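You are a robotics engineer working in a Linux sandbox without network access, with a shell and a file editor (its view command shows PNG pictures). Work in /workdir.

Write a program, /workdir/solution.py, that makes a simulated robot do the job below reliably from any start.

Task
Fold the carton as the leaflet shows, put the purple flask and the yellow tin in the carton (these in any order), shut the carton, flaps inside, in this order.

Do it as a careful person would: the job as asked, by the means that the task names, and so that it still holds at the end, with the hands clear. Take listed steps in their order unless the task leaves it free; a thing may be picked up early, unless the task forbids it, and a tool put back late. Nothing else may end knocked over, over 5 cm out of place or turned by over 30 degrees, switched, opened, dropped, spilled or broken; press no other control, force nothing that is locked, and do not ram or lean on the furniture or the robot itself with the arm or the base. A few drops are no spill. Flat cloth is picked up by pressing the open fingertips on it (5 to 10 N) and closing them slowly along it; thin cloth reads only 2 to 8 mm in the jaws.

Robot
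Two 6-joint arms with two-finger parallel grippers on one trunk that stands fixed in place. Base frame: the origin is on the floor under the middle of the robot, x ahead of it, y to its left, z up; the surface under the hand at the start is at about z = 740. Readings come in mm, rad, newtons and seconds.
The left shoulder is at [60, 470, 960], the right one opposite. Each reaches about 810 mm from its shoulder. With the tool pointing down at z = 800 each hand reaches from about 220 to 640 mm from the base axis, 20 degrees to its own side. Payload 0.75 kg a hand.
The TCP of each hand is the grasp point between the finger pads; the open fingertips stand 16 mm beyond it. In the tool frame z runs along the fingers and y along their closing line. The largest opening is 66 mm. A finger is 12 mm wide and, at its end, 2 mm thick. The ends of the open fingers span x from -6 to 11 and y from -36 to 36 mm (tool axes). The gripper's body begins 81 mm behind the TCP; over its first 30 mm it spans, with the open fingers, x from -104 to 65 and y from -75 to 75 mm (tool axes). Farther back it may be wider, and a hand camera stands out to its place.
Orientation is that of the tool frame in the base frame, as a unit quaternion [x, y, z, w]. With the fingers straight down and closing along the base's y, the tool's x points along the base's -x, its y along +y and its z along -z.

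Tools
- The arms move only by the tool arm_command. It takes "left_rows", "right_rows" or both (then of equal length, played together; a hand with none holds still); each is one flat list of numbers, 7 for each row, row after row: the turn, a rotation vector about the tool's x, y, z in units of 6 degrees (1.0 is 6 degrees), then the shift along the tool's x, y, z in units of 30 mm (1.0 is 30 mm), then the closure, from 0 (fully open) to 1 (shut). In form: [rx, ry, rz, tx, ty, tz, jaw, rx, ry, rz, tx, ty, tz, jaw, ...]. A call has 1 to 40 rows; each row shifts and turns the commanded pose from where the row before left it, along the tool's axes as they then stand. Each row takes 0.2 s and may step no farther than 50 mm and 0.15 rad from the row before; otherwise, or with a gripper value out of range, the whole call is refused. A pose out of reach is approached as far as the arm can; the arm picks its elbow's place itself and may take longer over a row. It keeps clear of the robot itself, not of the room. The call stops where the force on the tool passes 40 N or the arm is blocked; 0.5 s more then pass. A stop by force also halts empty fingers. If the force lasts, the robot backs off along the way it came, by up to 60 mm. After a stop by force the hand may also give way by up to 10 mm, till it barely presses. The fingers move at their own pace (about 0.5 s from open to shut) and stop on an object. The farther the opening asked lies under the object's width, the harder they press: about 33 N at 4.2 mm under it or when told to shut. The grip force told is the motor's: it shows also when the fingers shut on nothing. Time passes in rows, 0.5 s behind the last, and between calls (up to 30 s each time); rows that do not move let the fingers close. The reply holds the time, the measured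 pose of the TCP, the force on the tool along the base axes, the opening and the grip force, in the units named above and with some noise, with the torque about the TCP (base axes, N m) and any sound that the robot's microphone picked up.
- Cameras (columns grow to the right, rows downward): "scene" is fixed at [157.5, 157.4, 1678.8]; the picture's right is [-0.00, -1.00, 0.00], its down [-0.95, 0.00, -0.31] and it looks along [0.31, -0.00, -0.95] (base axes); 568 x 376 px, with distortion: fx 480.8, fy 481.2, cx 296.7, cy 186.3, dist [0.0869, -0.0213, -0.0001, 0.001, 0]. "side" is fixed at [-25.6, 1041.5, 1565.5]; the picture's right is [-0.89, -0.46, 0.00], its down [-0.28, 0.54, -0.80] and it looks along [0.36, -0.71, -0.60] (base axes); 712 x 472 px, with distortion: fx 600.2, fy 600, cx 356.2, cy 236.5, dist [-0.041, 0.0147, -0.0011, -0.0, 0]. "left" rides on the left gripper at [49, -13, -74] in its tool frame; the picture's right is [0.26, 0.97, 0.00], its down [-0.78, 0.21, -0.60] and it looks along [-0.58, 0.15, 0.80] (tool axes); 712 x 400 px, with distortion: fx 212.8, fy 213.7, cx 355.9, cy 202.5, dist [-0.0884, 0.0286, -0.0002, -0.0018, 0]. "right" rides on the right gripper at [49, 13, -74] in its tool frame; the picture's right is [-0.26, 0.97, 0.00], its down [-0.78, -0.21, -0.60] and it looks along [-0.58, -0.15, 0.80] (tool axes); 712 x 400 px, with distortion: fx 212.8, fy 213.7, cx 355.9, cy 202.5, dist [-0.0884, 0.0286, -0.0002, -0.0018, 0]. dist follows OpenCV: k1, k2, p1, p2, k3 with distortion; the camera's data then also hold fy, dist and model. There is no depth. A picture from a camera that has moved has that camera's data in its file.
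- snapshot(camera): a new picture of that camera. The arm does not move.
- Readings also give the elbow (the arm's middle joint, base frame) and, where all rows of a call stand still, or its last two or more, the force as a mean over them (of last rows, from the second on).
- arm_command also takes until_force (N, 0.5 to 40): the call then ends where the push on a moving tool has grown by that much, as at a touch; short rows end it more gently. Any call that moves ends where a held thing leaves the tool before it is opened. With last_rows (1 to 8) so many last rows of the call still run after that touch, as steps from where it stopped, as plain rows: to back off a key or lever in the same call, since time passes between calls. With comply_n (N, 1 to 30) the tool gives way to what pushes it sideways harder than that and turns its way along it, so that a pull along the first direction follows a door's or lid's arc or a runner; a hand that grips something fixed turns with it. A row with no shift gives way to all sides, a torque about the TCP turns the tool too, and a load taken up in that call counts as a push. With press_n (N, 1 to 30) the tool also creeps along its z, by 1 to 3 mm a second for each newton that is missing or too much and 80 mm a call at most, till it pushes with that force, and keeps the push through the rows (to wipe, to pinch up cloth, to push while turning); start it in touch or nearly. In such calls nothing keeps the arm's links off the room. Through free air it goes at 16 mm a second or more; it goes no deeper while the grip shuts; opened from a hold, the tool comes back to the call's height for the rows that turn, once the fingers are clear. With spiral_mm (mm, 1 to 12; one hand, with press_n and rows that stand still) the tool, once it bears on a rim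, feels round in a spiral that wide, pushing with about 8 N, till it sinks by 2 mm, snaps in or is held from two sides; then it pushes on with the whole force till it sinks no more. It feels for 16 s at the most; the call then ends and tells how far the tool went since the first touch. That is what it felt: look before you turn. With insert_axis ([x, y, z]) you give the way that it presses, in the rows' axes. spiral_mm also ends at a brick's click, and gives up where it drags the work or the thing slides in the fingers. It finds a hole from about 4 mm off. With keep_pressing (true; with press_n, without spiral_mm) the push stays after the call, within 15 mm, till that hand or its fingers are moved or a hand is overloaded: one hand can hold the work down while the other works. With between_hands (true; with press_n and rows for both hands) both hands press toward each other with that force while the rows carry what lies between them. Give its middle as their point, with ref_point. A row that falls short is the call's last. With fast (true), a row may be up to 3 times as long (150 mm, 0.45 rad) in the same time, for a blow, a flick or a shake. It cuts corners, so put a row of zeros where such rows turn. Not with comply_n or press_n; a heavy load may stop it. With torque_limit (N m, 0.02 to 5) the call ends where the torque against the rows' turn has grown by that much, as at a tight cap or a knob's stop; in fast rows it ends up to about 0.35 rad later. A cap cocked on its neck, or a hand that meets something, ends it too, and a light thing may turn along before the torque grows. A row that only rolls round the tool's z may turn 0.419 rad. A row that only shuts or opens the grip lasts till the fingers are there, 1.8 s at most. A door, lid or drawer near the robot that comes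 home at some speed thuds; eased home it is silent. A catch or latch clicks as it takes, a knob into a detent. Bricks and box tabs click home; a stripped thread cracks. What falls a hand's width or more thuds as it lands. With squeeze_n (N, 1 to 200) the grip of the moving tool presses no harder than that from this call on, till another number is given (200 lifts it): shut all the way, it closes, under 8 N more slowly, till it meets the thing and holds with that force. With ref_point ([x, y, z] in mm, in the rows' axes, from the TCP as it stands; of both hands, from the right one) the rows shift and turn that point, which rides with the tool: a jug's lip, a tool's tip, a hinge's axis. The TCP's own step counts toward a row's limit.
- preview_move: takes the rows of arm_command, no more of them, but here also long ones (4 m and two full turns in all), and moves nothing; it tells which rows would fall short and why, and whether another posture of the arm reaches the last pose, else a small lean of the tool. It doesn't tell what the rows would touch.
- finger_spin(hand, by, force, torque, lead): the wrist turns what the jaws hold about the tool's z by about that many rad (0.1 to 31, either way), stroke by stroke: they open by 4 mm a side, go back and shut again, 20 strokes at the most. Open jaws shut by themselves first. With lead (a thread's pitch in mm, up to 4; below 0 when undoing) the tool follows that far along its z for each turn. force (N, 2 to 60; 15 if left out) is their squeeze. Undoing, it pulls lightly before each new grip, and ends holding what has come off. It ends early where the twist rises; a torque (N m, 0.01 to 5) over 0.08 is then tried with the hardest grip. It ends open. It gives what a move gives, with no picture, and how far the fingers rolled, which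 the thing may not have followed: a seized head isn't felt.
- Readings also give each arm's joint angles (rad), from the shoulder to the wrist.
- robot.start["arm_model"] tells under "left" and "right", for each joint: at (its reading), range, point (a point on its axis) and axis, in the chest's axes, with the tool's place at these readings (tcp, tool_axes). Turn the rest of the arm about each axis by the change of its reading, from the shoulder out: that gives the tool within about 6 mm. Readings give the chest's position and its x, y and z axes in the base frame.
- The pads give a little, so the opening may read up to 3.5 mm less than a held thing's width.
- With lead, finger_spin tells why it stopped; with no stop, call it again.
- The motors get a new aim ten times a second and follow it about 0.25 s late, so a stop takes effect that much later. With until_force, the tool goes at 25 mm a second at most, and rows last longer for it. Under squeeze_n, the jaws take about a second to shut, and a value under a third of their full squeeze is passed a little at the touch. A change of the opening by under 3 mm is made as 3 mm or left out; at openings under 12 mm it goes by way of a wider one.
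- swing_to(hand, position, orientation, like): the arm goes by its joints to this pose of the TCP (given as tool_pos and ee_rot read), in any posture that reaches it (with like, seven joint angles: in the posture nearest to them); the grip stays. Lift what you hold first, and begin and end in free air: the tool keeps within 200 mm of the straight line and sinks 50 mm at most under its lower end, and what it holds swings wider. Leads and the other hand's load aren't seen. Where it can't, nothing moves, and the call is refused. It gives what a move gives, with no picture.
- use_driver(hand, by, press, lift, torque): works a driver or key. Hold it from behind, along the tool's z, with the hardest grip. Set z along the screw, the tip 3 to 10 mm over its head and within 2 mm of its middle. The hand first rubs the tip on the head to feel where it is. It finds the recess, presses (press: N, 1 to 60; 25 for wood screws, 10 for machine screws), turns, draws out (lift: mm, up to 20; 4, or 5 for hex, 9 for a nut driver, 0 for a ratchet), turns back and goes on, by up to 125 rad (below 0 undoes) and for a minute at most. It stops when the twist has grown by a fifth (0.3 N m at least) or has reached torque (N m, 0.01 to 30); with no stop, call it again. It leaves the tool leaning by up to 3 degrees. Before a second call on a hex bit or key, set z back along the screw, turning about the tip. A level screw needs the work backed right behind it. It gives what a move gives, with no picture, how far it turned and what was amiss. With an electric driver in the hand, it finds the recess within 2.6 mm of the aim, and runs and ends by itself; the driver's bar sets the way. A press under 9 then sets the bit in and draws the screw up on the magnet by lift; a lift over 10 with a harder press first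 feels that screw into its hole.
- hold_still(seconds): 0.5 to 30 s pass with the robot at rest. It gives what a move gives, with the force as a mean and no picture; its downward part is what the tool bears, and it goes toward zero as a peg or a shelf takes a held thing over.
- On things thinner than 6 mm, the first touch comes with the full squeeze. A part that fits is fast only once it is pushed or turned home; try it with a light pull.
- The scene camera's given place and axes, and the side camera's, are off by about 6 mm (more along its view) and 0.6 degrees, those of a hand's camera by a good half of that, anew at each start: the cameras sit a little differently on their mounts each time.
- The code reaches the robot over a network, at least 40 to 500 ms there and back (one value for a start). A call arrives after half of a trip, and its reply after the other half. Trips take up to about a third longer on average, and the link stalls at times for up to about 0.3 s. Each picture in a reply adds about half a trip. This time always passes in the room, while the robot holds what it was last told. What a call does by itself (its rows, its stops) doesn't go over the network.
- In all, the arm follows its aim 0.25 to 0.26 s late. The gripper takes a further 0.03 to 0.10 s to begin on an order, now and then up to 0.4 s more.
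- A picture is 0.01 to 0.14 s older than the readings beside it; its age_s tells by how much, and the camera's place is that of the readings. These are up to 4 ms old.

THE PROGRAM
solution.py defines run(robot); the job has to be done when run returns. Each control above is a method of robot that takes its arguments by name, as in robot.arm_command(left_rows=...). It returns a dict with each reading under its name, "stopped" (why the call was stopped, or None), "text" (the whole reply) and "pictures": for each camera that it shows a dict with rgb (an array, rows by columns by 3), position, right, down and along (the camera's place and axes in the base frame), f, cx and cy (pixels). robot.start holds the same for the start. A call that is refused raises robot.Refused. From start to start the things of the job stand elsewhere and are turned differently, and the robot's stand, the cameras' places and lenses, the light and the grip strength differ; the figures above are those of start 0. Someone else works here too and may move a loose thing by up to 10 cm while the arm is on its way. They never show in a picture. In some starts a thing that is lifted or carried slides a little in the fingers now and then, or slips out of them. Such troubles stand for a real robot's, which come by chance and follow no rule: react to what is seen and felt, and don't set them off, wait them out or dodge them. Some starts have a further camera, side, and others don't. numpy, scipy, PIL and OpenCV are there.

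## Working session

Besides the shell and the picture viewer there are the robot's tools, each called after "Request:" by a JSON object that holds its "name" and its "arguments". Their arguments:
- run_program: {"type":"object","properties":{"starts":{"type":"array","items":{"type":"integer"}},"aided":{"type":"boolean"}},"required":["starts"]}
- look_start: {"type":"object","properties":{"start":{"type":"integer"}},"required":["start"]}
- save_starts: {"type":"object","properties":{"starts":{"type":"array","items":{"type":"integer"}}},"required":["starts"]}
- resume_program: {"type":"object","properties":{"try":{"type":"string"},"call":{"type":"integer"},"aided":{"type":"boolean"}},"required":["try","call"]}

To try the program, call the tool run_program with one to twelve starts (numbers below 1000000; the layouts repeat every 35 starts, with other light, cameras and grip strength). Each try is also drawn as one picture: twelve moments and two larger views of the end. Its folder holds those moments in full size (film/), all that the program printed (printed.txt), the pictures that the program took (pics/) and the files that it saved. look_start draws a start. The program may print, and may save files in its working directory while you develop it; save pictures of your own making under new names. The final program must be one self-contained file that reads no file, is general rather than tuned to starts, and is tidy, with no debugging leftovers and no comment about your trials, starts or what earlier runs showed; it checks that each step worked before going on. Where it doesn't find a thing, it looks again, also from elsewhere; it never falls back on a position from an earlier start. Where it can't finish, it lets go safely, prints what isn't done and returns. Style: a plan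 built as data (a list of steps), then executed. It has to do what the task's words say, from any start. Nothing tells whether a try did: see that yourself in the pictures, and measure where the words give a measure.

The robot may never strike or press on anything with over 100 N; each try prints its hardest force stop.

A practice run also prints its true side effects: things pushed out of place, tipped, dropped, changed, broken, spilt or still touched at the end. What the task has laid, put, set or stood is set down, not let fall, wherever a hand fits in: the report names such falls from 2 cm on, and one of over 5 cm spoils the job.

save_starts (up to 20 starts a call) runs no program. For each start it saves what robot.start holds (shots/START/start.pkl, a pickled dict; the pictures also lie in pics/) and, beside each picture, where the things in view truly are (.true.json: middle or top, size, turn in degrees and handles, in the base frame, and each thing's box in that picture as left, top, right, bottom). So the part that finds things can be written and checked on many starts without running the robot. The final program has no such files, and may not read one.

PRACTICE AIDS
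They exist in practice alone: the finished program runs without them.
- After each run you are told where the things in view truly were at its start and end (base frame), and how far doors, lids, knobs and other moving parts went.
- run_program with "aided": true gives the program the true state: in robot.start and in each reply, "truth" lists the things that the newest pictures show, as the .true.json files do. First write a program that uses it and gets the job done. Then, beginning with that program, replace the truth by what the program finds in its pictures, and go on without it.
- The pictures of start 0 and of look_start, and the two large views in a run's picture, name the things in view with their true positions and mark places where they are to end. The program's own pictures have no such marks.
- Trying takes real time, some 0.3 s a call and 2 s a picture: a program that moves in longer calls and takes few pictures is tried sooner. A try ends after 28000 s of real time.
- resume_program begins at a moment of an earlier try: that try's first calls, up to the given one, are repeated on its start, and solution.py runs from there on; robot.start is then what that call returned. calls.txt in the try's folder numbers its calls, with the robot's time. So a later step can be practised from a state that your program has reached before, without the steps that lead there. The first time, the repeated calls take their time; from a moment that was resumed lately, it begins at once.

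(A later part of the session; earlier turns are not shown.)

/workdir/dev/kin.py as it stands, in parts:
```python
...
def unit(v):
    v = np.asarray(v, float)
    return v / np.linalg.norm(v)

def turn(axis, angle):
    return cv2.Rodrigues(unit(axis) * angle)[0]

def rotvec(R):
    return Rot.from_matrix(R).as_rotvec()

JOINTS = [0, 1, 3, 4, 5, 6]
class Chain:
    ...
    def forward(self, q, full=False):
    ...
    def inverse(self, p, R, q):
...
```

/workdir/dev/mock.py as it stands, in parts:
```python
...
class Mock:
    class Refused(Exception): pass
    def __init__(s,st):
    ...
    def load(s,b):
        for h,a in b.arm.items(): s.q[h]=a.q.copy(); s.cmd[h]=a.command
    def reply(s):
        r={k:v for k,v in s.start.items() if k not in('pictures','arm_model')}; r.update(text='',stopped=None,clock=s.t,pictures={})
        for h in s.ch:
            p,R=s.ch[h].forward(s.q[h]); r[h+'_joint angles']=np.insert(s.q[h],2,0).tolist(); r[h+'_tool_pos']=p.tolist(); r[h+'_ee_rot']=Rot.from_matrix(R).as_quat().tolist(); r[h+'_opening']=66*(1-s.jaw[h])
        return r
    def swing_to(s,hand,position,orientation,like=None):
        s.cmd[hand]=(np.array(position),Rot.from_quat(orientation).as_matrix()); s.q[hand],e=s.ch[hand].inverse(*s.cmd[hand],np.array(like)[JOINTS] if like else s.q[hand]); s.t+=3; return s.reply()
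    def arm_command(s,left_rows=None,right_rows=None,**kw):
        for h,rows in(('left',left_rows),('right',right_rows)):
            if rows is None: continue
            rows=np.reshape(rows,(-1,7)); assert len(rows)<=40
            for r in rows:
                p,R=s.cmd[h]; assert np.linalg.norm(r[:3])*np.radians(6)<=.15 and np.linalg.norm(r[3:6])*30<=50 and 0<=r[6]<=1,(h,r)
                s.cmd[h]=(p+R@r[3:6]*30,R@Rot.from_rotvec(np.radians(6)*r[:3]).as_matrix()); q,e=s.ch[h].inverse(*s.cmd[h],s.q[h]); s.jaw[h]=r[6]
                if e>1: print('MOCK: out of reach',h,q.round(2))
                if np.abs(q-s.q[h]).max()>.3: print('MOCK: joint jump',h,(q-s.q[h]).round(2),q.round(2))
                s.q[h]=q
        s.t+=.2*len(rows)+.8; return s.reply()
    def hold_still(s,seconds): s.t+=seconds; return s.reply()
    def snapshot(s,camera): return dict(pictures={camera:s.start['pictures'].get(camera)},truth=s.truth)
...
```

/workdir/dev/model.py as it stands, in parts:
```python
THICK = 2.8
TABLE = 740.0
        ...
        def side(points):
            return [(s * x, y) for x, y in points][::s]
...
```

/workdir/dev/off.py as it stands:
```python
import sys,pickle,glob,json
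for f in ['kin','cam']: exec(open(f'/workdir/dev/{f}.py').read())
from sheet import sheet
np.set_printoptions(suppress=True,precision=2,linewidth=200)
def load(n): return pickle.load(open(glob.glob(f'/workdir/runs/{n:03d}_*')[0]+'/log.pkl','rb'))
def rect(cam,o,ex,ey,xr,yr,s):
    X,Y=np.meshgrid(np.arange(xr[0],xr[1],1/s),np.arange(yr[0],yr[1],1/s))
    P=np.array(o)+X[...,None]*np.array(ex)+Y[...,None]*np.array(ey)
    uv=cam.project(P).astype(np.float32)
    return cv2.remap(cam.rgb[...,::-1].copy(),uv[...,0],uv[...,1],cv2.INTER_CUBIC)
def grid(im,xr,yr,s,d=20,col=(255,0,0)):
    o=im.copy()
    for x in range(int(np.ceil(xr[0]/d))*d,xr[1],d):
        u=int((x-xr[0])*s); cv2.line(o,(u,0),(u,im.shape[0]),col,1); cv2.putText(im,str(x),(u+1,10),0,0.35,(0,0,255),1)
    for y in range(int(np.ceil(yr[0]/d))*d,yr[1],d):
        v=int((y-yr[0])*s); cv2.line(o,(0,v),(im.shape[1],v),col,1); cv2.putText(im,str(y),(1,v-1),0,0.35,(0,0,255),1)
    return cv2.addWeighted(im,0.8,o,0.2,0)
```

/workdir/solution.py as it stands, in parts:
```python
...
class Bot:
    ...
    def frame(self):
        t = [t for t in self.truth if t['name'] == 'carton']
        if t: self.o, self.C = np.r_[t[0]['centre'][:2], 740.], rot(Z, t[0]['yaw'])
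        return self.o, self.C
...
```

```bash
cd /workdir/dev; cat > arm.py <<'E'
HANDS = ('left', 'right')
X, Y, Z = np.eye(3)
STIFF = np.array([150, 265, 240, 55, 90, 15.])
SAG = np.array([0, 2.4, 1.5, 5, 2, 0]) / 1000
BAND = np.array([3, 8, 4, 3, 4.6, 3.8]) / 1000
BAND_LOAD = np.array([0, 1.2, 1, 0, 0, 0]) / 1000
FLEX = np.radians([0, -.025, .06, .1, .05, 0])
OPENING = 66.0


class Trouble(Exception):
    """A step did not go as it should."""


def sin(deg):
    return np.sin(np.radians(deg))


def cos(deg):
    return np.cos(np.radians(deg))


def rot(axis, deg):
    return turn(axis, math.radians(deg))


def attitude(toward, tilt, camera):
    """The tool leans by tilt from straight down, its fingers toward one way, its camera on another side."""
    z = unit(toward) * sin(tilt) - Z * cos(tilt)
    x = unit(camera - z * np.dot(camera, z))
    return np.column_stack([x, np.cross(z, x), z])


def weight(chain, q):
    """The torques (N m) that the arm's own weight puts on its joints."""
    _, R, J, points = chain.forward(q, True)
    shoulder, elbow, wrist = points[[1, 2, 4]]
    places = np.array([shoulder, shoulder + .74 * (elbow - shoulder), elbow + .35 * (wrist - elbow),
                       elbow + .84 * (wrist - elbow), wrist + R[:, 2] * 47, wrist + R[:, 2] * 95 - R[:, 0] * 12])
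    masses = np.array([0, .8, .79, .32, .41, .75])[:, None]
    moment = np.cumsum((masses * places)[::-1], 0)[::-1] - np.cumsum(masses[::-1], 0)[::-1] * points
    return -9.81e-3 * (J[3] * moment[:, 1] - J[4] * moment[:, 0])


class Arm:
    """Turns wishes for a point of the tool (place, force) into rows, allowing for sag, friction and give."""

    def __init__(self, name, chain):
        self.name, self.chain = name, chain
        self.side = 1 if name == 'left' else -1
        self.offset, self.way, self.wrench, self.load = np.zeros((4, 6))
        self.tip = np.array([2.5, 0, 16])
        self.gap = OPENING
        self.rows = []

    def pose(self, q=None):
        q = self.q if q is None else q
        return self.chain.forward(q + self.offset + FLEX * weight(self.chain, q))

    def where(self):
        p, R = self.pose()
        return p + R @ self.tip

    def wish(self):
        p, R = self.pose(self.aim)
        return p + R @ self.tip

    def solve(self, p, R, q):
        q, miss = self.chain.inverse(p, R, q + self.offset)
        q = q - self.offset
        return q - FLEX * weight(self.chain, q), miss

    def posture(self, p, R):
        way = p - 200 * R[:, 2] - self.chain.point[1]
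        waist = -self.side * math.atan2(way[1], way[0])
        found = [self.solve(p, R, np.array([waist, .5, 1.5, a, .9, b])) for a in (-.8, .8) for b in (-1.5, 1.5)]
        found = [q for q, miss in found if miss < 1 and q[4] > 0]
        if not found:
            raise Trouble(f'the {self.name} hand cannot reach {p.round()}')
        return min(found, key=lambda q: abs(q[3]) + .3 * abs(q[5]))

    def row(self, q, gap, wrench):
        self.way = np.clip(self.way + (q - self.aim) / .0007, -1, 1)
        self.aim, self.gap, self.wrench = q, gap, wrench
        _, R, J, _ = self.chain.forward(q, True)
        g = weight(self.chain, q)
        self.load = J.T @ np.r_[wrench[:3] / 1000, wrench[3:] + np.cross(R @ self.tip, wrench[:3]) / 1000]
        p1, R1 = self.chain.forward(q - SAG * g + (BAND + BAND_LOAD * np.abs(g)) * self.way + self.load / STIFF)
        p0, R0 = self.command
        spin, shift = rotvec(R0.T @ R1), p1 - p0
        n = int(max(np.linalg.norm(spin) / .145, np.linalg.norm(shift) / 48)) + 1
        for k in range(n):
            Rk = R0 @ Rot.from_rotvec(spin * k / n).as_matrix()
            self.rows.append([*np.degrees(spin) / 6 / n, *Rk.T @ shift / 30 / n, np.clip(1 - gap / OPENING, 0, 1)])
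        self.command = p1, R1

    def to(self, P=None, R=None, tip=None, gap=None, force=None, twist=0.0, step=20, rows=1):
        """Queues a straight move of the tool's point tip to P, the force on the work changing evenly."""
        p0, R0 = self.pose(self.aim)
        tip0, gap0, wrench0 = self.tip, self.gap, self.wrench
        gap = gap0 if gap is None else gap
        if tip is None:
            tip = tip0 * [1, (gap + 1e-6) / (gap0 + 1e-6), 1]
        else:
            tip0 = np.array(tip, float) * [1, (gap0 + 1e-6) / (gap + 1e-6), 1]
        P0 = p0 + R0 @ tip0
        P, R = P0 if P is None else P, R0 if R is None else R
        wrench = wrench0 if force is None else np.r_[force, 0, 0, twist]
        spin = rotvec(R0.T @ R)
        n = math.ceil(max(rows, np.linalg.norm(P - P0) / step, np.linalg.norm(spin) / .08,
                          np.linalg.norm(wrench - wrench0) / 4) - 1e-6)
        for s in np.arange(1, n + 1) / n:
            Rk = R0 @ Rot.from_rotvec(spin * s).as_matrix()
            self.tip = tip0 + (tip - tip0) * s
            q, miss = self.solve(P0 + (P - P0) * s - Rk @ self.tip, Rk, self.aim)
            if miss > 1:
                raise Trouble(f'the {self.name} hand cannot reach {P.round()}')
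            self.row(q, gap0 + (gap - gap0) * s, wrench0 + (wrench - wrench0) * s)

    def swing(self, P, R, tip, gap):
        """Queues a move through free air along which the joints turn evenly."""
        self.tip = np.array(tip, float)
        q0, q1 = self.aim, self.posture(P - R @ self.tip, R)
        n = math.ceil(max(1, np.abs((q1 - q0) / [.06, .06, .08, .12, .12, .12]).max()))
        for s in np.arange(1, n + 1) / n:
            self.row(q0 + (q1 - q0) * s, gap, np.zeros(6))

    def wait(self, rows):
        self.rows += [[0] * 6 + [np.clip(1 - self.gap / OPENING, 0, 1)]] * rows

    def felt(self):
        """The force that the tool's point puts on the work, from how far the joints have given way."""
        _, R, J, _ = self.chain.forward(self.q, True)
        J = (J[:3] + np.cross(J[3:].T, R @ self.tip).T) / 1000
        doubt = np.array([.3, .7, .5, .15, .2, .1])
        return np.linalg.lstsq(J.T / doubt[:, None], (STIFF * (self.aim - self.q) + self.load) / doubt, rcond=None)[0]


class Rig:
    """Both arms and the link to the robot."""

    def __init__(self, robot, start):
        self.robot = robot
        chest = np.array(start['chest position'])
        self.arms = {h: Arm(h, Chain(start['arm_model'][h], chest)) for h in HANDS}
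        self.read(start)

    def read(self, reply):
        for h, arm in self.arms.items():
            arm.q = np.array(reply[h + '_joint angles'])[JOINTS]
            arm.opening = reply[h + '_opening']

    def anchor(self, arm, rise=0.0):
        """Makes the robot's commanded pose a known one, close to where the hand is."""
        p, R = arm.chain.forward(arm.q)
        arm.aim, _ = arm.chain.inverse(p + rise * Z, R, arm.q)
        arm.command, arm.rows = arm.chain.forward(arm.aim), []
        arm.way, arm.wrench, arm.load = np.zeros((3, 6))
        self.read(self.robot.swing_to(hand=arm.name, position=arm.command[0].tolist(),
                                      orientation=Rot.from_matrix(arm.command[1]).as_quat().tolist(),
                                      like=np.insert(arm.aim, 2, 0).tolist()))

    def align(self):
        n = max(len(arm.rows) for arm in self.arms.values())
        for arm in self.arms.values():
            arm.wait(n - len(arm.rows))
        return n

    def play(self, **options):
        moving = [arm for arm in self.arms.values() if arm.rows]
        n = self.align()
        rows = {arm.name: arm.rows for arm in moving}
        for arm in self.arms.values():
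            arm.rows = []
        for first in range(0, n, 40):
            reply = self.robot.arm_command(
                **{h + '_rows': np.ravel(rows[h][first:first + 40]).tolist() for h in rows}, **options)
            self.read(reply)
            if reply['stopped'] or 'out of reach' in reply['text']:
                raise Trouble(f"a move was cut short: {reply['stopped'] or 'out of reach'}")

    def pause(self, seconds):
        self.read(self.robot.hold_still(seconds=seconds))
E
cat > devkit.py <<'E'
import pickle, glob
SHORT = {'right side': 'side+', 'left side': 'side-', 'right front ear': 'fear+', 'left front ear': 'fear-', 'right back ear': 'bear+', 'left back ear': 'bear-', 'front wall': 'front', 'wall top': 'top', 'inner wall': 'inner', 'back wall': 'back', 'lid': 'lid', 'right lid wing': 'wing+', 'left lid wing': 'wing-', 'lid flap': 'flap'}
class Spy:
    """counts calls, keeps the truth and a log"""
    def __init__(s, robot):
        s.robot, s.n, s.log, s.truth, s.Refused, s.start, s.rig, s.peak = robot, 0, [], {}, robot.Refused, robot.start, None, 0
        s.note(robot.start)
    def note(s, r):
        for t in r.get('truth') or []: s.truth[SHORT.get(t['name'][7:], t['name'])] = dict(t, n=s.n)
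    def __getattr__(s, name):
        def call(**kw):
            r = getattr(s.robot, name)(**kw); s.n += 1; s.note(r)
            s.log.append(dict(n=s.n, call=name, kw=kw, r=r, q={h: a.q for h, a in s.rig.arms.items()} if s.rig else None, gap={h: a.opening for h, a in s.rig.arms.items()} if s.rig else None))
            if 'left_wrist_force' in r: s.clock = r['clock']; s.peak = max(s.peak, *[np.linalg.norm(r[h + '_wrist_force']) for h in HANDS])
            for l in r.get('text', '').split('\n') if name != 'snapshot' else []:
                if l and not l.startswith(('left_', 'right_', 'chest', 'clock')) and 'joints allow' not in l: print('   !', s.n, l[:160])
            return r
        return call
    def state(s):
        t = s.truth['carton']
        return "C%.0f,%.0f,%.0f y%.0f t%.0f " % (*t['centre'], t['yaw'], t['tilt']) + ' '.join(f"{k}={s.truth[k]['now']:.0f}{'' if s.truth[k]['n'] == s.n else '?'}" for k in SHORT.values() if k in s.truth and abs(s.truth[k]['now']) > 1.5 and (abs(s.truth[k]['now'] - s.truth.get('_' + k, 0)) > 1.5))
    def mark(s):
        for k in SHORT.values():
            if k in s.truth and abs(s.truth[k]['now'] - s.truth.get('_' + k, 0)) > 1.5: s.truth['_' + k] = s.truth[k]['now']
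def fmt(v): return '(' + ' '.join('%.1f' % x for x in v) + ')'
def show(job, tag, *arms):
    s = job.rig.robot; t = s.truth['carton']; o, C = np.r_[t['centre'][:2], 740], rot(Z, t['yaw'])
    print(s.n, tag, *[f"{a.name[0]}{fmt(C.T @ (a.where() - o))} e{fmt(C.T @ (a.where() - a.wish()))} F{fmt(C.T @ a.felt())}" for a in arms], s.state(), 'pk%.0f' % s.peak); s.mark(); s.peak = 0
def keep(job):
    s = job.rig.robot
    pickle.dump(dict(n=s.n, truth=s.truth, arms={h: {k: v for k, v in a.__dict__.items() if k != 'chain'} for h, a in job.rig.arms.items()}, job=job.dump()), open(f'state{s.n}.pkl', 'wb'))
def restore(job, run, n):
    st = pickle.load(open(glob.glob(f'/workdir/runs/{run:03d}_*')[0] + f'/state{n}.pkl', 'rb')); s = job.rig.robot
    s.n, s.truth = st['n'], st['truth']
    for h, a in job.rig.arms.items(): a.__dict__.update(st['arms'][h])
    job.undump(st['job'])
    if type(s.robot).__name__ == 'Mock': s.robot.load(job.rig)
E
python3 - <<'E'
s=open('/workdir/dev/mock.py').read()
s=s.replace("for h,a in b.arm.items()","for h,a in b.arms.items()")
open('/workdir/dev/mock.py','w').write(s)
E
```

```text
(no output)
```

```bash
cd /workdir/dev; cat > steps.py <<'E'
FINGERTIP = 16.0
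HALF = THICK / 2


class Frame:
    """A place and heading on the table."""

    def __init__(self, x, y, yaw):
        self.x, self.y, self.yaw = x, y, yaw
        self.origin, self.R = np.array([x, y, TABLE]), rot(Z, yaw + 1e-9)

    def __call__(self, *P):
        return self.origin + self.R @ np.array(P[0] if len(P) == 1 else P, float)

    def local(self, P):
        return (P - self.origin) @ self.R


def fingertip(R, way, gap=OPENING):
    """The inner edge of the end of that finger which lies toward way, in the tool's frame."""
    return np.array([2.5, np.sign(R[:, 1] @ way) * gap / 2, FINGERTIP])


class Job:
    def __init__(self, rig):
        self.rig = rig
        self.left, self.right = rig.arms['left'], rig.arms['right']
        self.holder = None

    def other(self, arm):
        return self.right if arm is self.left else self.left

    def rise(self, arm, height=110):
        P = arm.wish()
        arm.to(force=[0, 0, 0])
        arm.to(np.r_[P[:2], max(P[2], TABLE + height)], step=15)

    def park(self, *arms):
        """Takes hands up and to their own side of the carton."""
        for arm in arms:
            self.rise(arm)
        for arm in arms:
            P = np.array([self.frame.x - 20, self.frame.y + arm.side * 210, TABLE + 150])
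            arm.swing(P, attitude(-arm.side * Y, 10, arm.side * Y - X), [2.5, 0, FINGERTIP], OPENING)
            if arm is self.holder:
                self.holder = None

    def hold(self, arm, spot, press=20, tilt=38):
        """Presses both fingertips on the carton, coming from the arm's own side."""
        f = self.frame
        R = f.R @ attitude(-arm.side * Y, tilt, arm.side * Y)
        arm.swing(f(*spot, 110), R, [8, 0, FINGERTIP], OPENING)
        arm.to(f(*spot, 15))
        arm.to(f(*spot, THICK), step=4)
        arm.to(force=-press * Z)
        self.holder, self.press = arm, press

    def slide(self, arm, spot, target):
        """Slides the carton to target under the fingertips that hold it."""
        f = self.frame
        R = f.R.T @ arm.pose(arm.aim)[1]
        arm.to(force=-12 * Z)
        way = target(*spot, 0) - f(*spot, 0)
        arm.to(force=-12 * Z + 4 * way / max(np.linalg.norm(way), 5), twist=.35 * np.clip((target.yaw - f.yaw) / 3, -1, 1))
        arm.to(target(*spot, THICK), target.R @ R, step=6, rows=abs(target.yaw - f.yaw) / 2)
        arm.wait(2)
        arm.to(force=-self.press * Z)

    def brace(self, force, at):
        """Has the holding hand take up a force that the other puts on the carton."""
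        arm = self.holder
        level = np.array(force) * [.8, .8, 0]
        self.rig.align()
        arm.to(force=-self.press * Z - level, twist=float(np.clip(-np.cross(at - arm.wish(), level)[2] / 1000, -.45, .45)))

    def edge_attitude(self, out, camera):
        return self.frame.R @ attitude(-out, 6, camera)

    def approach_edge(self, arm, hinge, out, width, camera):
        f, R = self.frame, self.edge_attitude(out, camera)
        arm.swing(f(hinge + out * (width + 6) + 100 * Z), R, fingertip(R, f.R @ out), OPENING)
        arm.to(f(hinge + out * (width + 6) + 20 * Z))

    def prise(self, arm, hinge, out, width, push=13):
        """Pushes a fingertip against the edge of a flat panel and lifts it by friction. Gives the angle reached."""
        f = self.frame
        out_w = f.R @ out

        def edge(angle):
            return f(hinge + out * (width * cos(angle) + HALF * sin(angle)) + Z * (HALF + width * sin(angle) - HALF * cos(angle)))
        arm.to(f(hinge + out * (width + 4)), step=5)
        arm.to(force=-5 * Z)
        arm.to(edge(0), force=-5 * Z - 4 * out_w, step=2)
        self.brace(-push * out_w, edge(0))
        arm.to(force=-5 * Z - push * out_w, rows=3)
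        arm.wait(2)
        for angle in range(0, 45, 4):
            along, across = out_w * cos(angle) + Z * sin(angle), Z * cos(angle) - out_w * sin(angle)
            arm.to(edge(angle), force=-push * along + min(angle / 4, 3) * across)
        arm.wait(8)
        self.rig.play()
        P = f.local(arm.where()) - hinge
        show(self, 'prised', arm, self.holder)
        reached = math.degrees(math.asin(np.clip(P[2] / width, -1, 1)))
        slipped = abs(math.hypot(P @ out, P[2]) - width) > 8
        self.brace([0, 0, 0], edge(0))
        arm.to(force=[0, 0, 0], rows=3)
        arm.to(f(hinge + out * (width + 5) + Z * 14), step=5)
        arm.to(f(hinge + out * (width + 5) + Z * 2), step=5)
        self.rig.play()
        return 0 if slipped else reached

    def sweep_path(self, hinge, out, width, start, curl=0.0):
        """Where the fingertip is at each angle of a panel whose edge it met at the angle start."""
        f = self.frame
        below = min(max(width * sin(start) - 2, 0), 14)

        def place(angle):
            centre = hinge + Z * HALF + curl * (out * (cos(angle / 2) - 1) + Z * sin(angle / 2))
            along, across = out * cos(angle) + Z * sin(angle), Z * cos(angle) - out * sin(angle)
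            if angle < 80:
                return f(centre + along * width - across * HALF - below * (Z + out * .17))
            return f(centre + along * (width - below) - across * HALF)
        return place

    def sweep(self, arm, place, out, start, end, last=5.0):
        """Carries a panel from one angle to another, the force across it growing to last."""
        out_w = self.frame.R @ out
        for angle in np.linspace(start, end, int(abs(end - start) / 7) + 2):
            along, across = out_w * cos(angle) + Z * sin(angle), Z * cos(angle) - out_w * sin(angle)
            share = (angle - min(start, end)) / abs(end - start)
            grip = np.interp(angle, [10, 40, 75], [8, 5, 0]) if end > start else 0
            arm.to(place(angle), force=-grip * along + last * share * across, step=5)

    def fold_up(self, arm, name, hinge, out, width, camera, peak, last, curl=0.0):
        self.approach_edge(arm, hinge, out, width, camera)
        self.rig.play()
        self.look(arm)
        reached = self.prise(arm, hinge, out, width)
        self.look(arm)
        show(self, f'released {reached:.0f}', arm)
        if reached < 20:
            raise Trouble(f'the finger slipped off the {name}')
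        start = .45 * reached
        place = self.sweep_path(hinge, out, width, start, curl)
        self.sweep(arm, place, out, start, peak, last)
        self.rig.play()
        show(self, 'peak', arm, self.holder)
        self.rig.pause(6)
        show(self, 'held', arm)
        self.sweep(arm, place, out, peak, .55 * peak, 0)
        arm.to(arm.wish() + self.frame.R @ out * 8)
        self.rise(arm, 70)
        self.rig.play()
        show(self, 'done', arm)

    def fold_side(self, s, arm, station):
        holder = self.other(arm)
        spot = (-10 * s, 42 * holder.side)
        self.hold(holder, spot)
        self.slide(holder, spot, station)
        self.rig.play()
        self.look(holder)
        show(self, 'slid', holder)
        self.fold_up(arm, 'side', np.array([81.5 * s, 32 * arm.side, 0]), s * X, 38, holder.side * Y, 146, 10)

    def fold_ear(self, s, t, side=82, peak=155):
        arm = self.left if t > 0 else self.right
        f = self.frame
        R = f.R @ attitude(-t * Y, 18, -t * Y)
        pivot = np.array([s * (81.5 + 34 * cos(side)), t * 71, 22])

        def place(angle):
            along, across = t * Y * cos(angle) - s * X * sin(angle), -t * Y * sin(angle) - s * X * cos(angle)
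            return pivot + along * (34 - .105 * angle) - across * 7.4 + s * X * 2.5
        arm.swing(f(place(0) + s * X * 6 + 70 * Z), R, fingertip(R, -s * f.R[:, 0], 26), 26)
        arm.to(f(place(0) + s * X * 6), step=12)
        self.rig.play()
        self.look(arm)
        f = self.frame
        for angle in np.linspace(0, peak, 16):
            P = place(angle)
            arm.to(f(P), gap=26 if angle < 115 else 3 * round((81.5 + 38 * cos(side) + .5 - s * P[0]) / 3))
            if angle in (0, ) : arm.wait(1)
        self.rig.play()
        show(self, 'ear peak %.1f' % arm.opening, arm)
        self.rig.pause(6)
        show(self, 'held', arm)
        P = place(85) + np.array([-3 * s, 3 * t, 0])
        for angle in np.linspace(peak, 100, 5)[1:]:
            arm.to(f(place(angle)), gap=34)
        arm.to(f(P))
        self.rise(arm, 80)
        self.rig.play()
        show(self, 'done', arm)
E
cat > t1.py <<'E'
def look(self, arm=None):
    s = self.rig.robot
    if s.truth['carton']['n'] != s.n: s.snapshot(camera='scene')
    t = s.truth['carton']; self.frame = Frame(*t['centre'][:2], t['yaw'])
Job.look = look
Job.dump = lambda self: dict(holder=self.holder and self.holder.name, press=getattr(self, 'press', 20))
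def undump(self, d): self.holder = self.rig.arms.get(d['holder']); self.press = d['press']
Job.undump = undump
def run(robot):
    s = Spy(robot); rig = s.rig = Rig(s, pickle.load(open('/workdir/shots/4/start.pkl', 'rb'))); job = Job(rig)
    try:
        if RESUME: restore(job, *RESUME)
        else:
            rig.read(robot.start); RES = pickle.load(open('/workdir/tmp/res.pkl', 'rb'))
            for h, a in rig.arms.items(): a.offset = RES[4, h][0][:6]; rig.anchor(a)
            job.look(); job.park(job.left, job.right); rig.play()
        s.snapshot(camera='scene'); job.look()
        script(job, rig, s, job.left, job.right)
    finally:
        pickle.dump(s.log, open('log.pkl', 'wb'))
E
cat > s1.py <<'E'
RESUME = None
def script(job, rig, s, L, R):
    job.fold_side(1, R, Frame(330, -35, 0)); job.park(L, R); rig.play(); s.snapshot(camera='scene'); keep(job)
    job.fold_side(-1, R, Frame(366, -20, 0)); job.park(L, R); rig.play(); s.snapshot(camera='scene'); keep(job)
    job.hold(L, (0, 25)); rig.play(); job.look()
    job.fold_ear(1, -1); keep(job); job.fold_ear(-1, -1); job.park(L, R); rig.play(); s.snapshot(camera='scene'); keep(job)
E
cat > b.sh <<'E'
#!/bin/bash
# build an experiment and run it on the mock
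cd /workdir/dev; cat kin.py model.py arm.py devkit.py steps.py t1.py $1 > ../solution.py; python3 mock.py ${2:-4} 2>&1 | grep -E "MOCK|mock|Error|Trouble|line " | tail -8
E
chmod +x b.sh; ./b.sh s1.py
```

```text
    m=Mock(int(sys.argv[1])); runpy.run_path('/workdir/solution.py')['run'](m); print('mock time',m.t)
  File "/workdir/solution.py", line 527, in run
  File "/workdir/solution.py", line 532, in script
  File "/workdir/solution.py", line 476, in fold_side
  File "/workdir/solution.py", line 270, in play
  File "/workdir/solution.py", line 289, in call
  File "/workdir/dev/mock.py", line 33, in arm_command
TypeError: object of type 'NoneType' has no len()
```

```bash
cd /workdir/dev; python3 - <<'E'
s=open('mock.py').read()
s=s.replace("            rows=np.reshape(rows,(-1,7)); assert len(rows)<=40","            rows=np.reshape(rows,(-1,7)); assert len(rows)<=40; n=len(rows)").replace("s.t+=.2*len(rows)+.8","s.t+=.2*n+.8")
s=s.replace("r[h+'_joint angles']=np.insert(s.q[h],2,0).tolist()","r[h+'_joint angles']=np.insert(getattr(s.rig.arms[h],'aim',s.q[h]) if s.rig else s.q[h],2,0).tolist()").replace("    class Refused","    rig=None\n    class Refused")
open('mock.py','w').write(s)
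s=open('t1.py').read()
s=s.replace("job = Job(rig)\n","job = Job(rig)\n    if type(robot).__name__ == 'Mock':\n        robot.rig = rig; slide = job.slide\n        def slid(arm, spot, T): slide(arm, spot, T); [t.update(centre=[T.x, T.y, 741], yaw=T.yaw) for t in robot.truth if t['name'] == 'carton']\n        job.slide = slid\n")
open('t1.py','w').write(s)
E
./b.sh s1.py
```

```text
mock time 150.6
```

Request:
{"name": "run_program", "arguments": {"starts": [4], "aided": true}}

```text
start 4: the program crashed; ended at 30 s after 8 calls; force stops 0; side effects: kit box is still touched; picture: runs/016_start4/film.png
truly, at the start (base frame, mm): carton middle [344.0, -38.0, 741.0], turned 6.0 degrees; purple flask middle [524.0, 21.0, 753.0], turned 123.0 degrees; carton inside top [344.0, -36.0, 743.0], turned 6.0 degrees; yellow tin middle [525.0, -186.0, 753.0], turned -146.0 degrees; carton lid middle [324.0, 142.0, 741.0], turned to 0.0 degrees (shut 90.0, open 0.0); carton back wall middle [334.0, 55.0, 741.0], turned to -0.0 degrees (shut 90.0, open 0.0); carton right lid wing middle [414.0, 155.0, 741.0], turned to 0.0 degrees (shut 90.0, open 0.0); carton left lid wing middle [233.0, 135.0, 741.0], turned to 0.0 degrees (shut 90.0, open 0.0); carton right back ear middle [434.0, 65.0, 741.0], turned to 0.0 degrees (shut 90.0, open 0.0); carton lid flap middle [314.0, 225.0, 741.0], turned to 0.0 degrees (shut 90.0, open 0.0); carton inner wall middle [360.0, -175.0, 741.0], turned to 0.0 degrees (shut 90.0, open 0.0); carton left back ear middle [234.0, 43.0, 741.0], turned to 0.0 degrees (shut 90.0, open 0.0); carton wall top middle [357.0, -153.0, 741.0], turned to 0.0 degrees (shut 90.0, open 0.0); carton front wall middle [355.0, -130.0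, 741.0], turned to -0.0 degrees (shut 90.0, open 0.0); carton left front ear middle [255.0, -143.0, 741.0], turned to 0.0 degrees (shut 90.0, open 0.0); battery cell middle [350.0, -372.0, 752.0], turned -90.0 degrees
truly, at the end (base frame, mm): carton middle [310.0, -19.0, 741.0], turned -9.0 degrees; purple flask middle [524.0, 21.0, 753.0], turned 123.0 degrees; carton inside top [310.0, -17.0, 743.0], turned -9.0 degrees; yellow tin middle [525.0, -186.0, 753.0], turned -146.0 degrees; carton right side middle [409.0, -34.0, 742.0], turned to 0.1 degrees (shut 90.0, open 0.0); carton back wall middle [324.0, 74.0, 742.0], turned to 0.2 degrees (shut 90.0, open 0.0); carton right front ear middle [395.0, -127.0, 742.0], turned to 0.0 degrees (shut 90.0, open 0.0); carton right back ear middle [423.0, 58.0, 742.0], turned to 0.1 degrees (shut 90.0, open 0.0); carton left side middle [210.0, -3.0, 742.0], turned to 0.2 degrees (shut 90.0, open 0.0); carton left back ear middle [224.0, 88.0, 742.0], turned to 0.2 degrees (shut 90.0, open 0.0); carton front wall middle [296.0, -111.0, 742.0], turned to 0.3 degrees (shut 90.0, open 0.0); carton lid middle [337.0, 161.0, 742.0], turned to -0.2 degrees (shut 90.0, open 0.0); carton wall top middle [292.0, -133.0, 742.0], turned to -0.0 degrees (shut 90.0, open 0.0); carton right lid wing middle [427.0, 149.0, 742.0], turned to -0.0 degrees (shut 90.0, open 0.0); carton inner wall middle [289.0, -155.0, 742.0], turned to -0.0 degrees (shut 90.0, open 0.0); carton left lid wing middle [247.0, 177.0, 742.0], turned to 0.0 degrees (shut 90.0, open 0.0)
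truly, parts that move: carton lid turns from 90 (shut) to 0 (open) degrees: 0 at the start, -0.2 to 0 on the way, -0.2 at the end; carton back wall turns from 90 (shut) to 0 (open) degrees: -0 at the start, -0 to 0.2 on the way, 0.2 at the end; carton right lid wing turns from 90 (shut) to 0 (open) degrees: 0 at the start, 0 to 0 on the way, -0 at the end; carton left lid wing turns from 90 (shut) to 0 (open) degrees: 0 at the start, 0 to 0 on the way, 0 at the end; carton right back ear turns from 90 (shut) to 0 (open) degrees: 0 at the start, 0 to 0.1 on the way, 0.1 at the end; carton lid flap turns from 90 (shut) to 0 (open) degrees: 0 at the start, 0 to 0 on the way, 0 at the end; carton inner wall turns from 90 (shut) to 0 (open) degrees: 0 at the start, 0 to 0 on the way, -0 at the end; carton left back ear turns from 90 (shut) to 0 (open) degrees: 0 at the start, 0 to 0.2 on the way, 0.2 at the end
5 slid l(-11.2 41.3 3.7) e(-4.6 3.0 0.9) F(5.0 -10.4 -27.3) C328,-31,741 y2 t0  pk15
7 prised r(119.1 -32.7 7.7) e(-13.1 -10.7 -19.1) F(-5.5 2.9 2.2) l(13.4 39.5 3.7) e(9.1 12.6 0.9) F(14.0 -14.2 -30.2) C312,-19,742 y-8 t0 side+=13 pk23
8 released 0 r(148.0 -17.8 -1.3) e(-1.0 -1.2 -3.3) F(-0.6 -0.9 3.1) C310,-19,741 y-9 t0  pk21
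Traceback (most recent call last):
  File "solution.py", line 531, in run
    script(job, rig, s, job.left, job.right)
    ~~~~~~^^^^^^^^^^^^^^^^^^^^^^^^^^^^^^^^^^
  File "solution.py", line 536, in script
    job.fold_side(1, R, Frame(330, -35, 0)); job.park(L, R); rig.play(); s.snapshot(camera='scene'); keep(job)
    ~~~~~~~~~~~~~^^^^^^^^^^^^^^^^^^^^^^^^^^
  File "solution.py", line 479, in fold_side
    self.fold_up(arm, 'side', np.array([81.5 * s, 32 * arm.side, 0]), s * X, 38, holder.side * Y, 146, 10)
    ~~~~~~~~~~~~^^^^^^^^^^^^^^^^^^^^^^^^^^^^^^^^^^^^^^^^^^^^^^^^^^^^^^^^^^^^^^^^^^^^^^^^^^^^^^^^^^^^^^^^^^
  File "solution.py", line 457, in fold_up
    raise Trouble(f'the finger slipped off the {name}')
<run_path>.Trouble: the finger slipped off the side
```

```bash
cd /workdir/dev; python3 - <<'E'
from off import *
for e in load(16):
    r=e['r']
    if e['call']=='snapshot': continue
    print(e['n'],e['call'],r['clock'],{k:len(v)//7 for k,v in e['kw'].items() if 'rows' in k},e['kw'].get('position'),[(r[h+'_tool_pos'],r[h+'_wrist_force'],np.round(r[h+'_joint angles'],2).tolist()) for h in ('left',)])
E
cat ../runs/016_start4/calls.txt | head -20
```

```text
1 swing_to 0.8 {} [336.26536331739106, 112.94737518288186, 1036.3457149027781] [([336.1, 112.4, 1035.0], [-2.1, 2.2, 2.0], [0.91, 0.34, 0.0, 1.2, 0.0, 1.62, 0.91])]
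2 swing_to 1.7 {} [357.4141811830289, -216.45262927460325, 1057.9805679454928] [([336.1, 112.4, 1034.7], [-1.3, 2.2, 2.2], [0.91, 0.34, 0.0, 1.2, 0.0, 1.62, 0.91])]
3 arm_command 4.6 {'left_rows': 11, 'right_rows': 11} None [([324.6, 177.7, 904.7], [9.7, -10.9, -2.2], [0.78, 0.16, 0.0, 1.91, 0.12, 0.95, -0.1])]
5 arm_command 12.8 {'left_rows': 36} None [([310.5, 17.2, 759.2], [4.9, -7.5, 7.6], [0.92, 0.68, 0.0, 1.8, 1.24, 0.4, -1.83])]
6 arm_command 18.9 {'right_rows': 27} None [([310.4, 17.5, 759.2], [3.4, -4.8, 8.3], [0.92, 0.68, 0.0, 1.8, 1.24, 0.4, -1.83])]
7 arm_command 26.6 {'left_rows': 35, 'right_rows': 35} None [([325.7, 25.3, 759.4], [-7.3, 1.1, 9.8], [0.89, 0.68, 0.0, 1.8, 1.25, 0.39, -1.82])]
8 arm_command 29.4 {'left_rows': 11, 'right_rows': 11} None [([323.3, 25.3, 759.1], [4.8, 0.3, 8.3], [0.9, 0.67, 0.0, 1.8, 1.22, 0.39, -1.8])]
1 0.8 s swing_to
2 1.7 s swing_to
3 4.6 s arm_command
4 4.7 s snapshot
5 12.8 s arm_command
6 18.9 s arm_command
7 26.6 s arm_command
8 29.4 s arm_command
```

View /workdir/runs/016_start4/film.png

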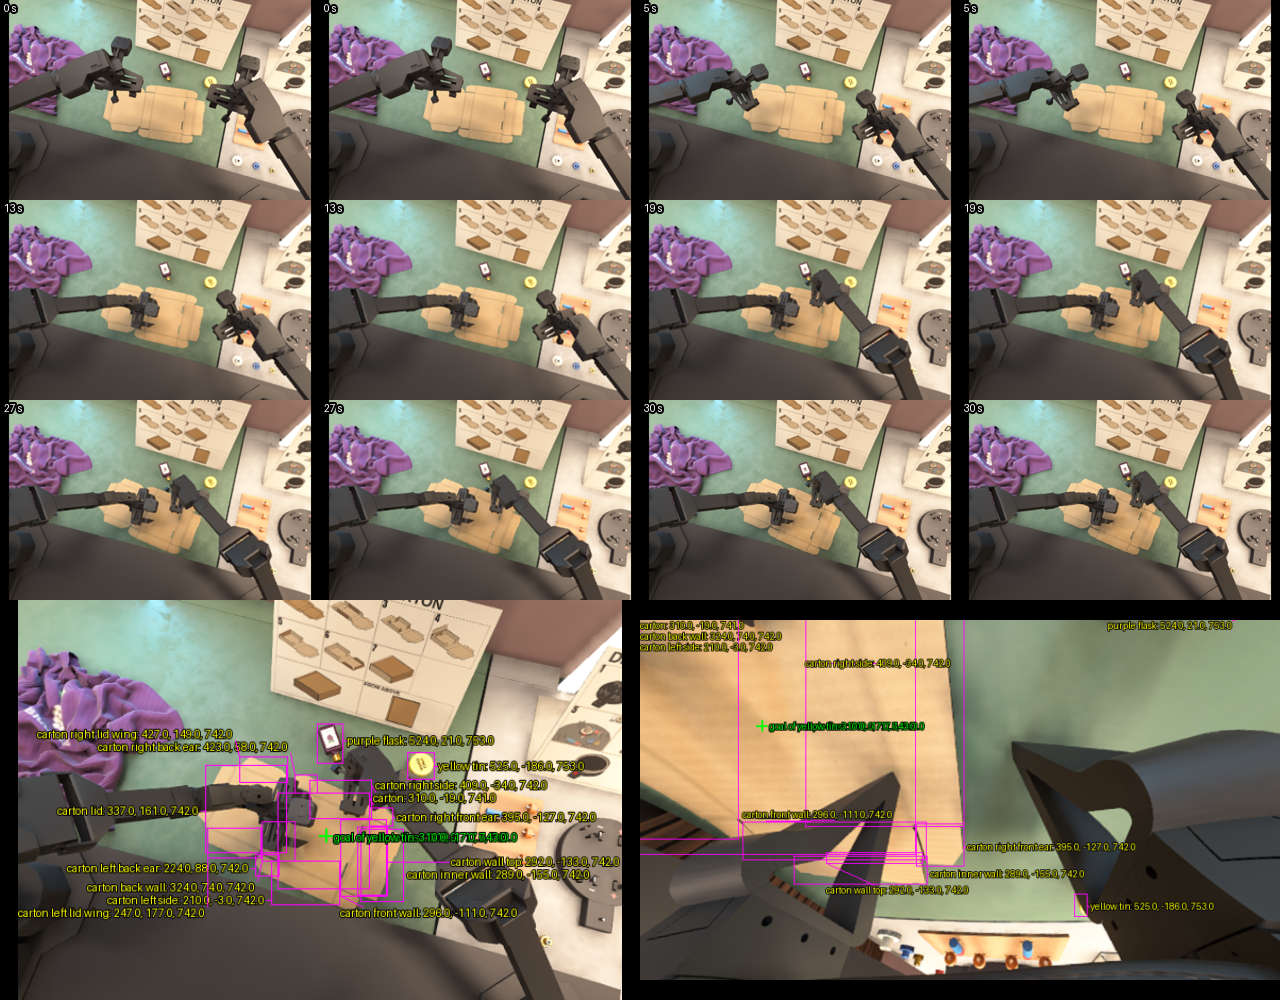

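```bash
cd /workdir; ls; ls dev runs
```

```text
dev
pics
runs
shots
solution.py
start0
tmp
dev:
arm.py
arm0.py
b.sh
base0.py
cam.py
devkit.py
e1.py
e2.py
e3.py
e4.py
e5.py
e6.py
fing.py
fit0.py
fit1.py
fit2.py
fit3.py
fit4.py
fit5.py
fit6.py
fit7.py
kin.py
lay.py
mock.py
model.py
off.py
s1.py
sheet.py
steps.py
t1.py

runs:
002_start0
003_start0
004_start19
005_start4
006_start12
006_start19
006_start4
006_start7
007_start12
007_start4
008_start4
009_start4
010_start4
011_start4
012_start4
013_start4
014_start4
015_start4
016_start4
```

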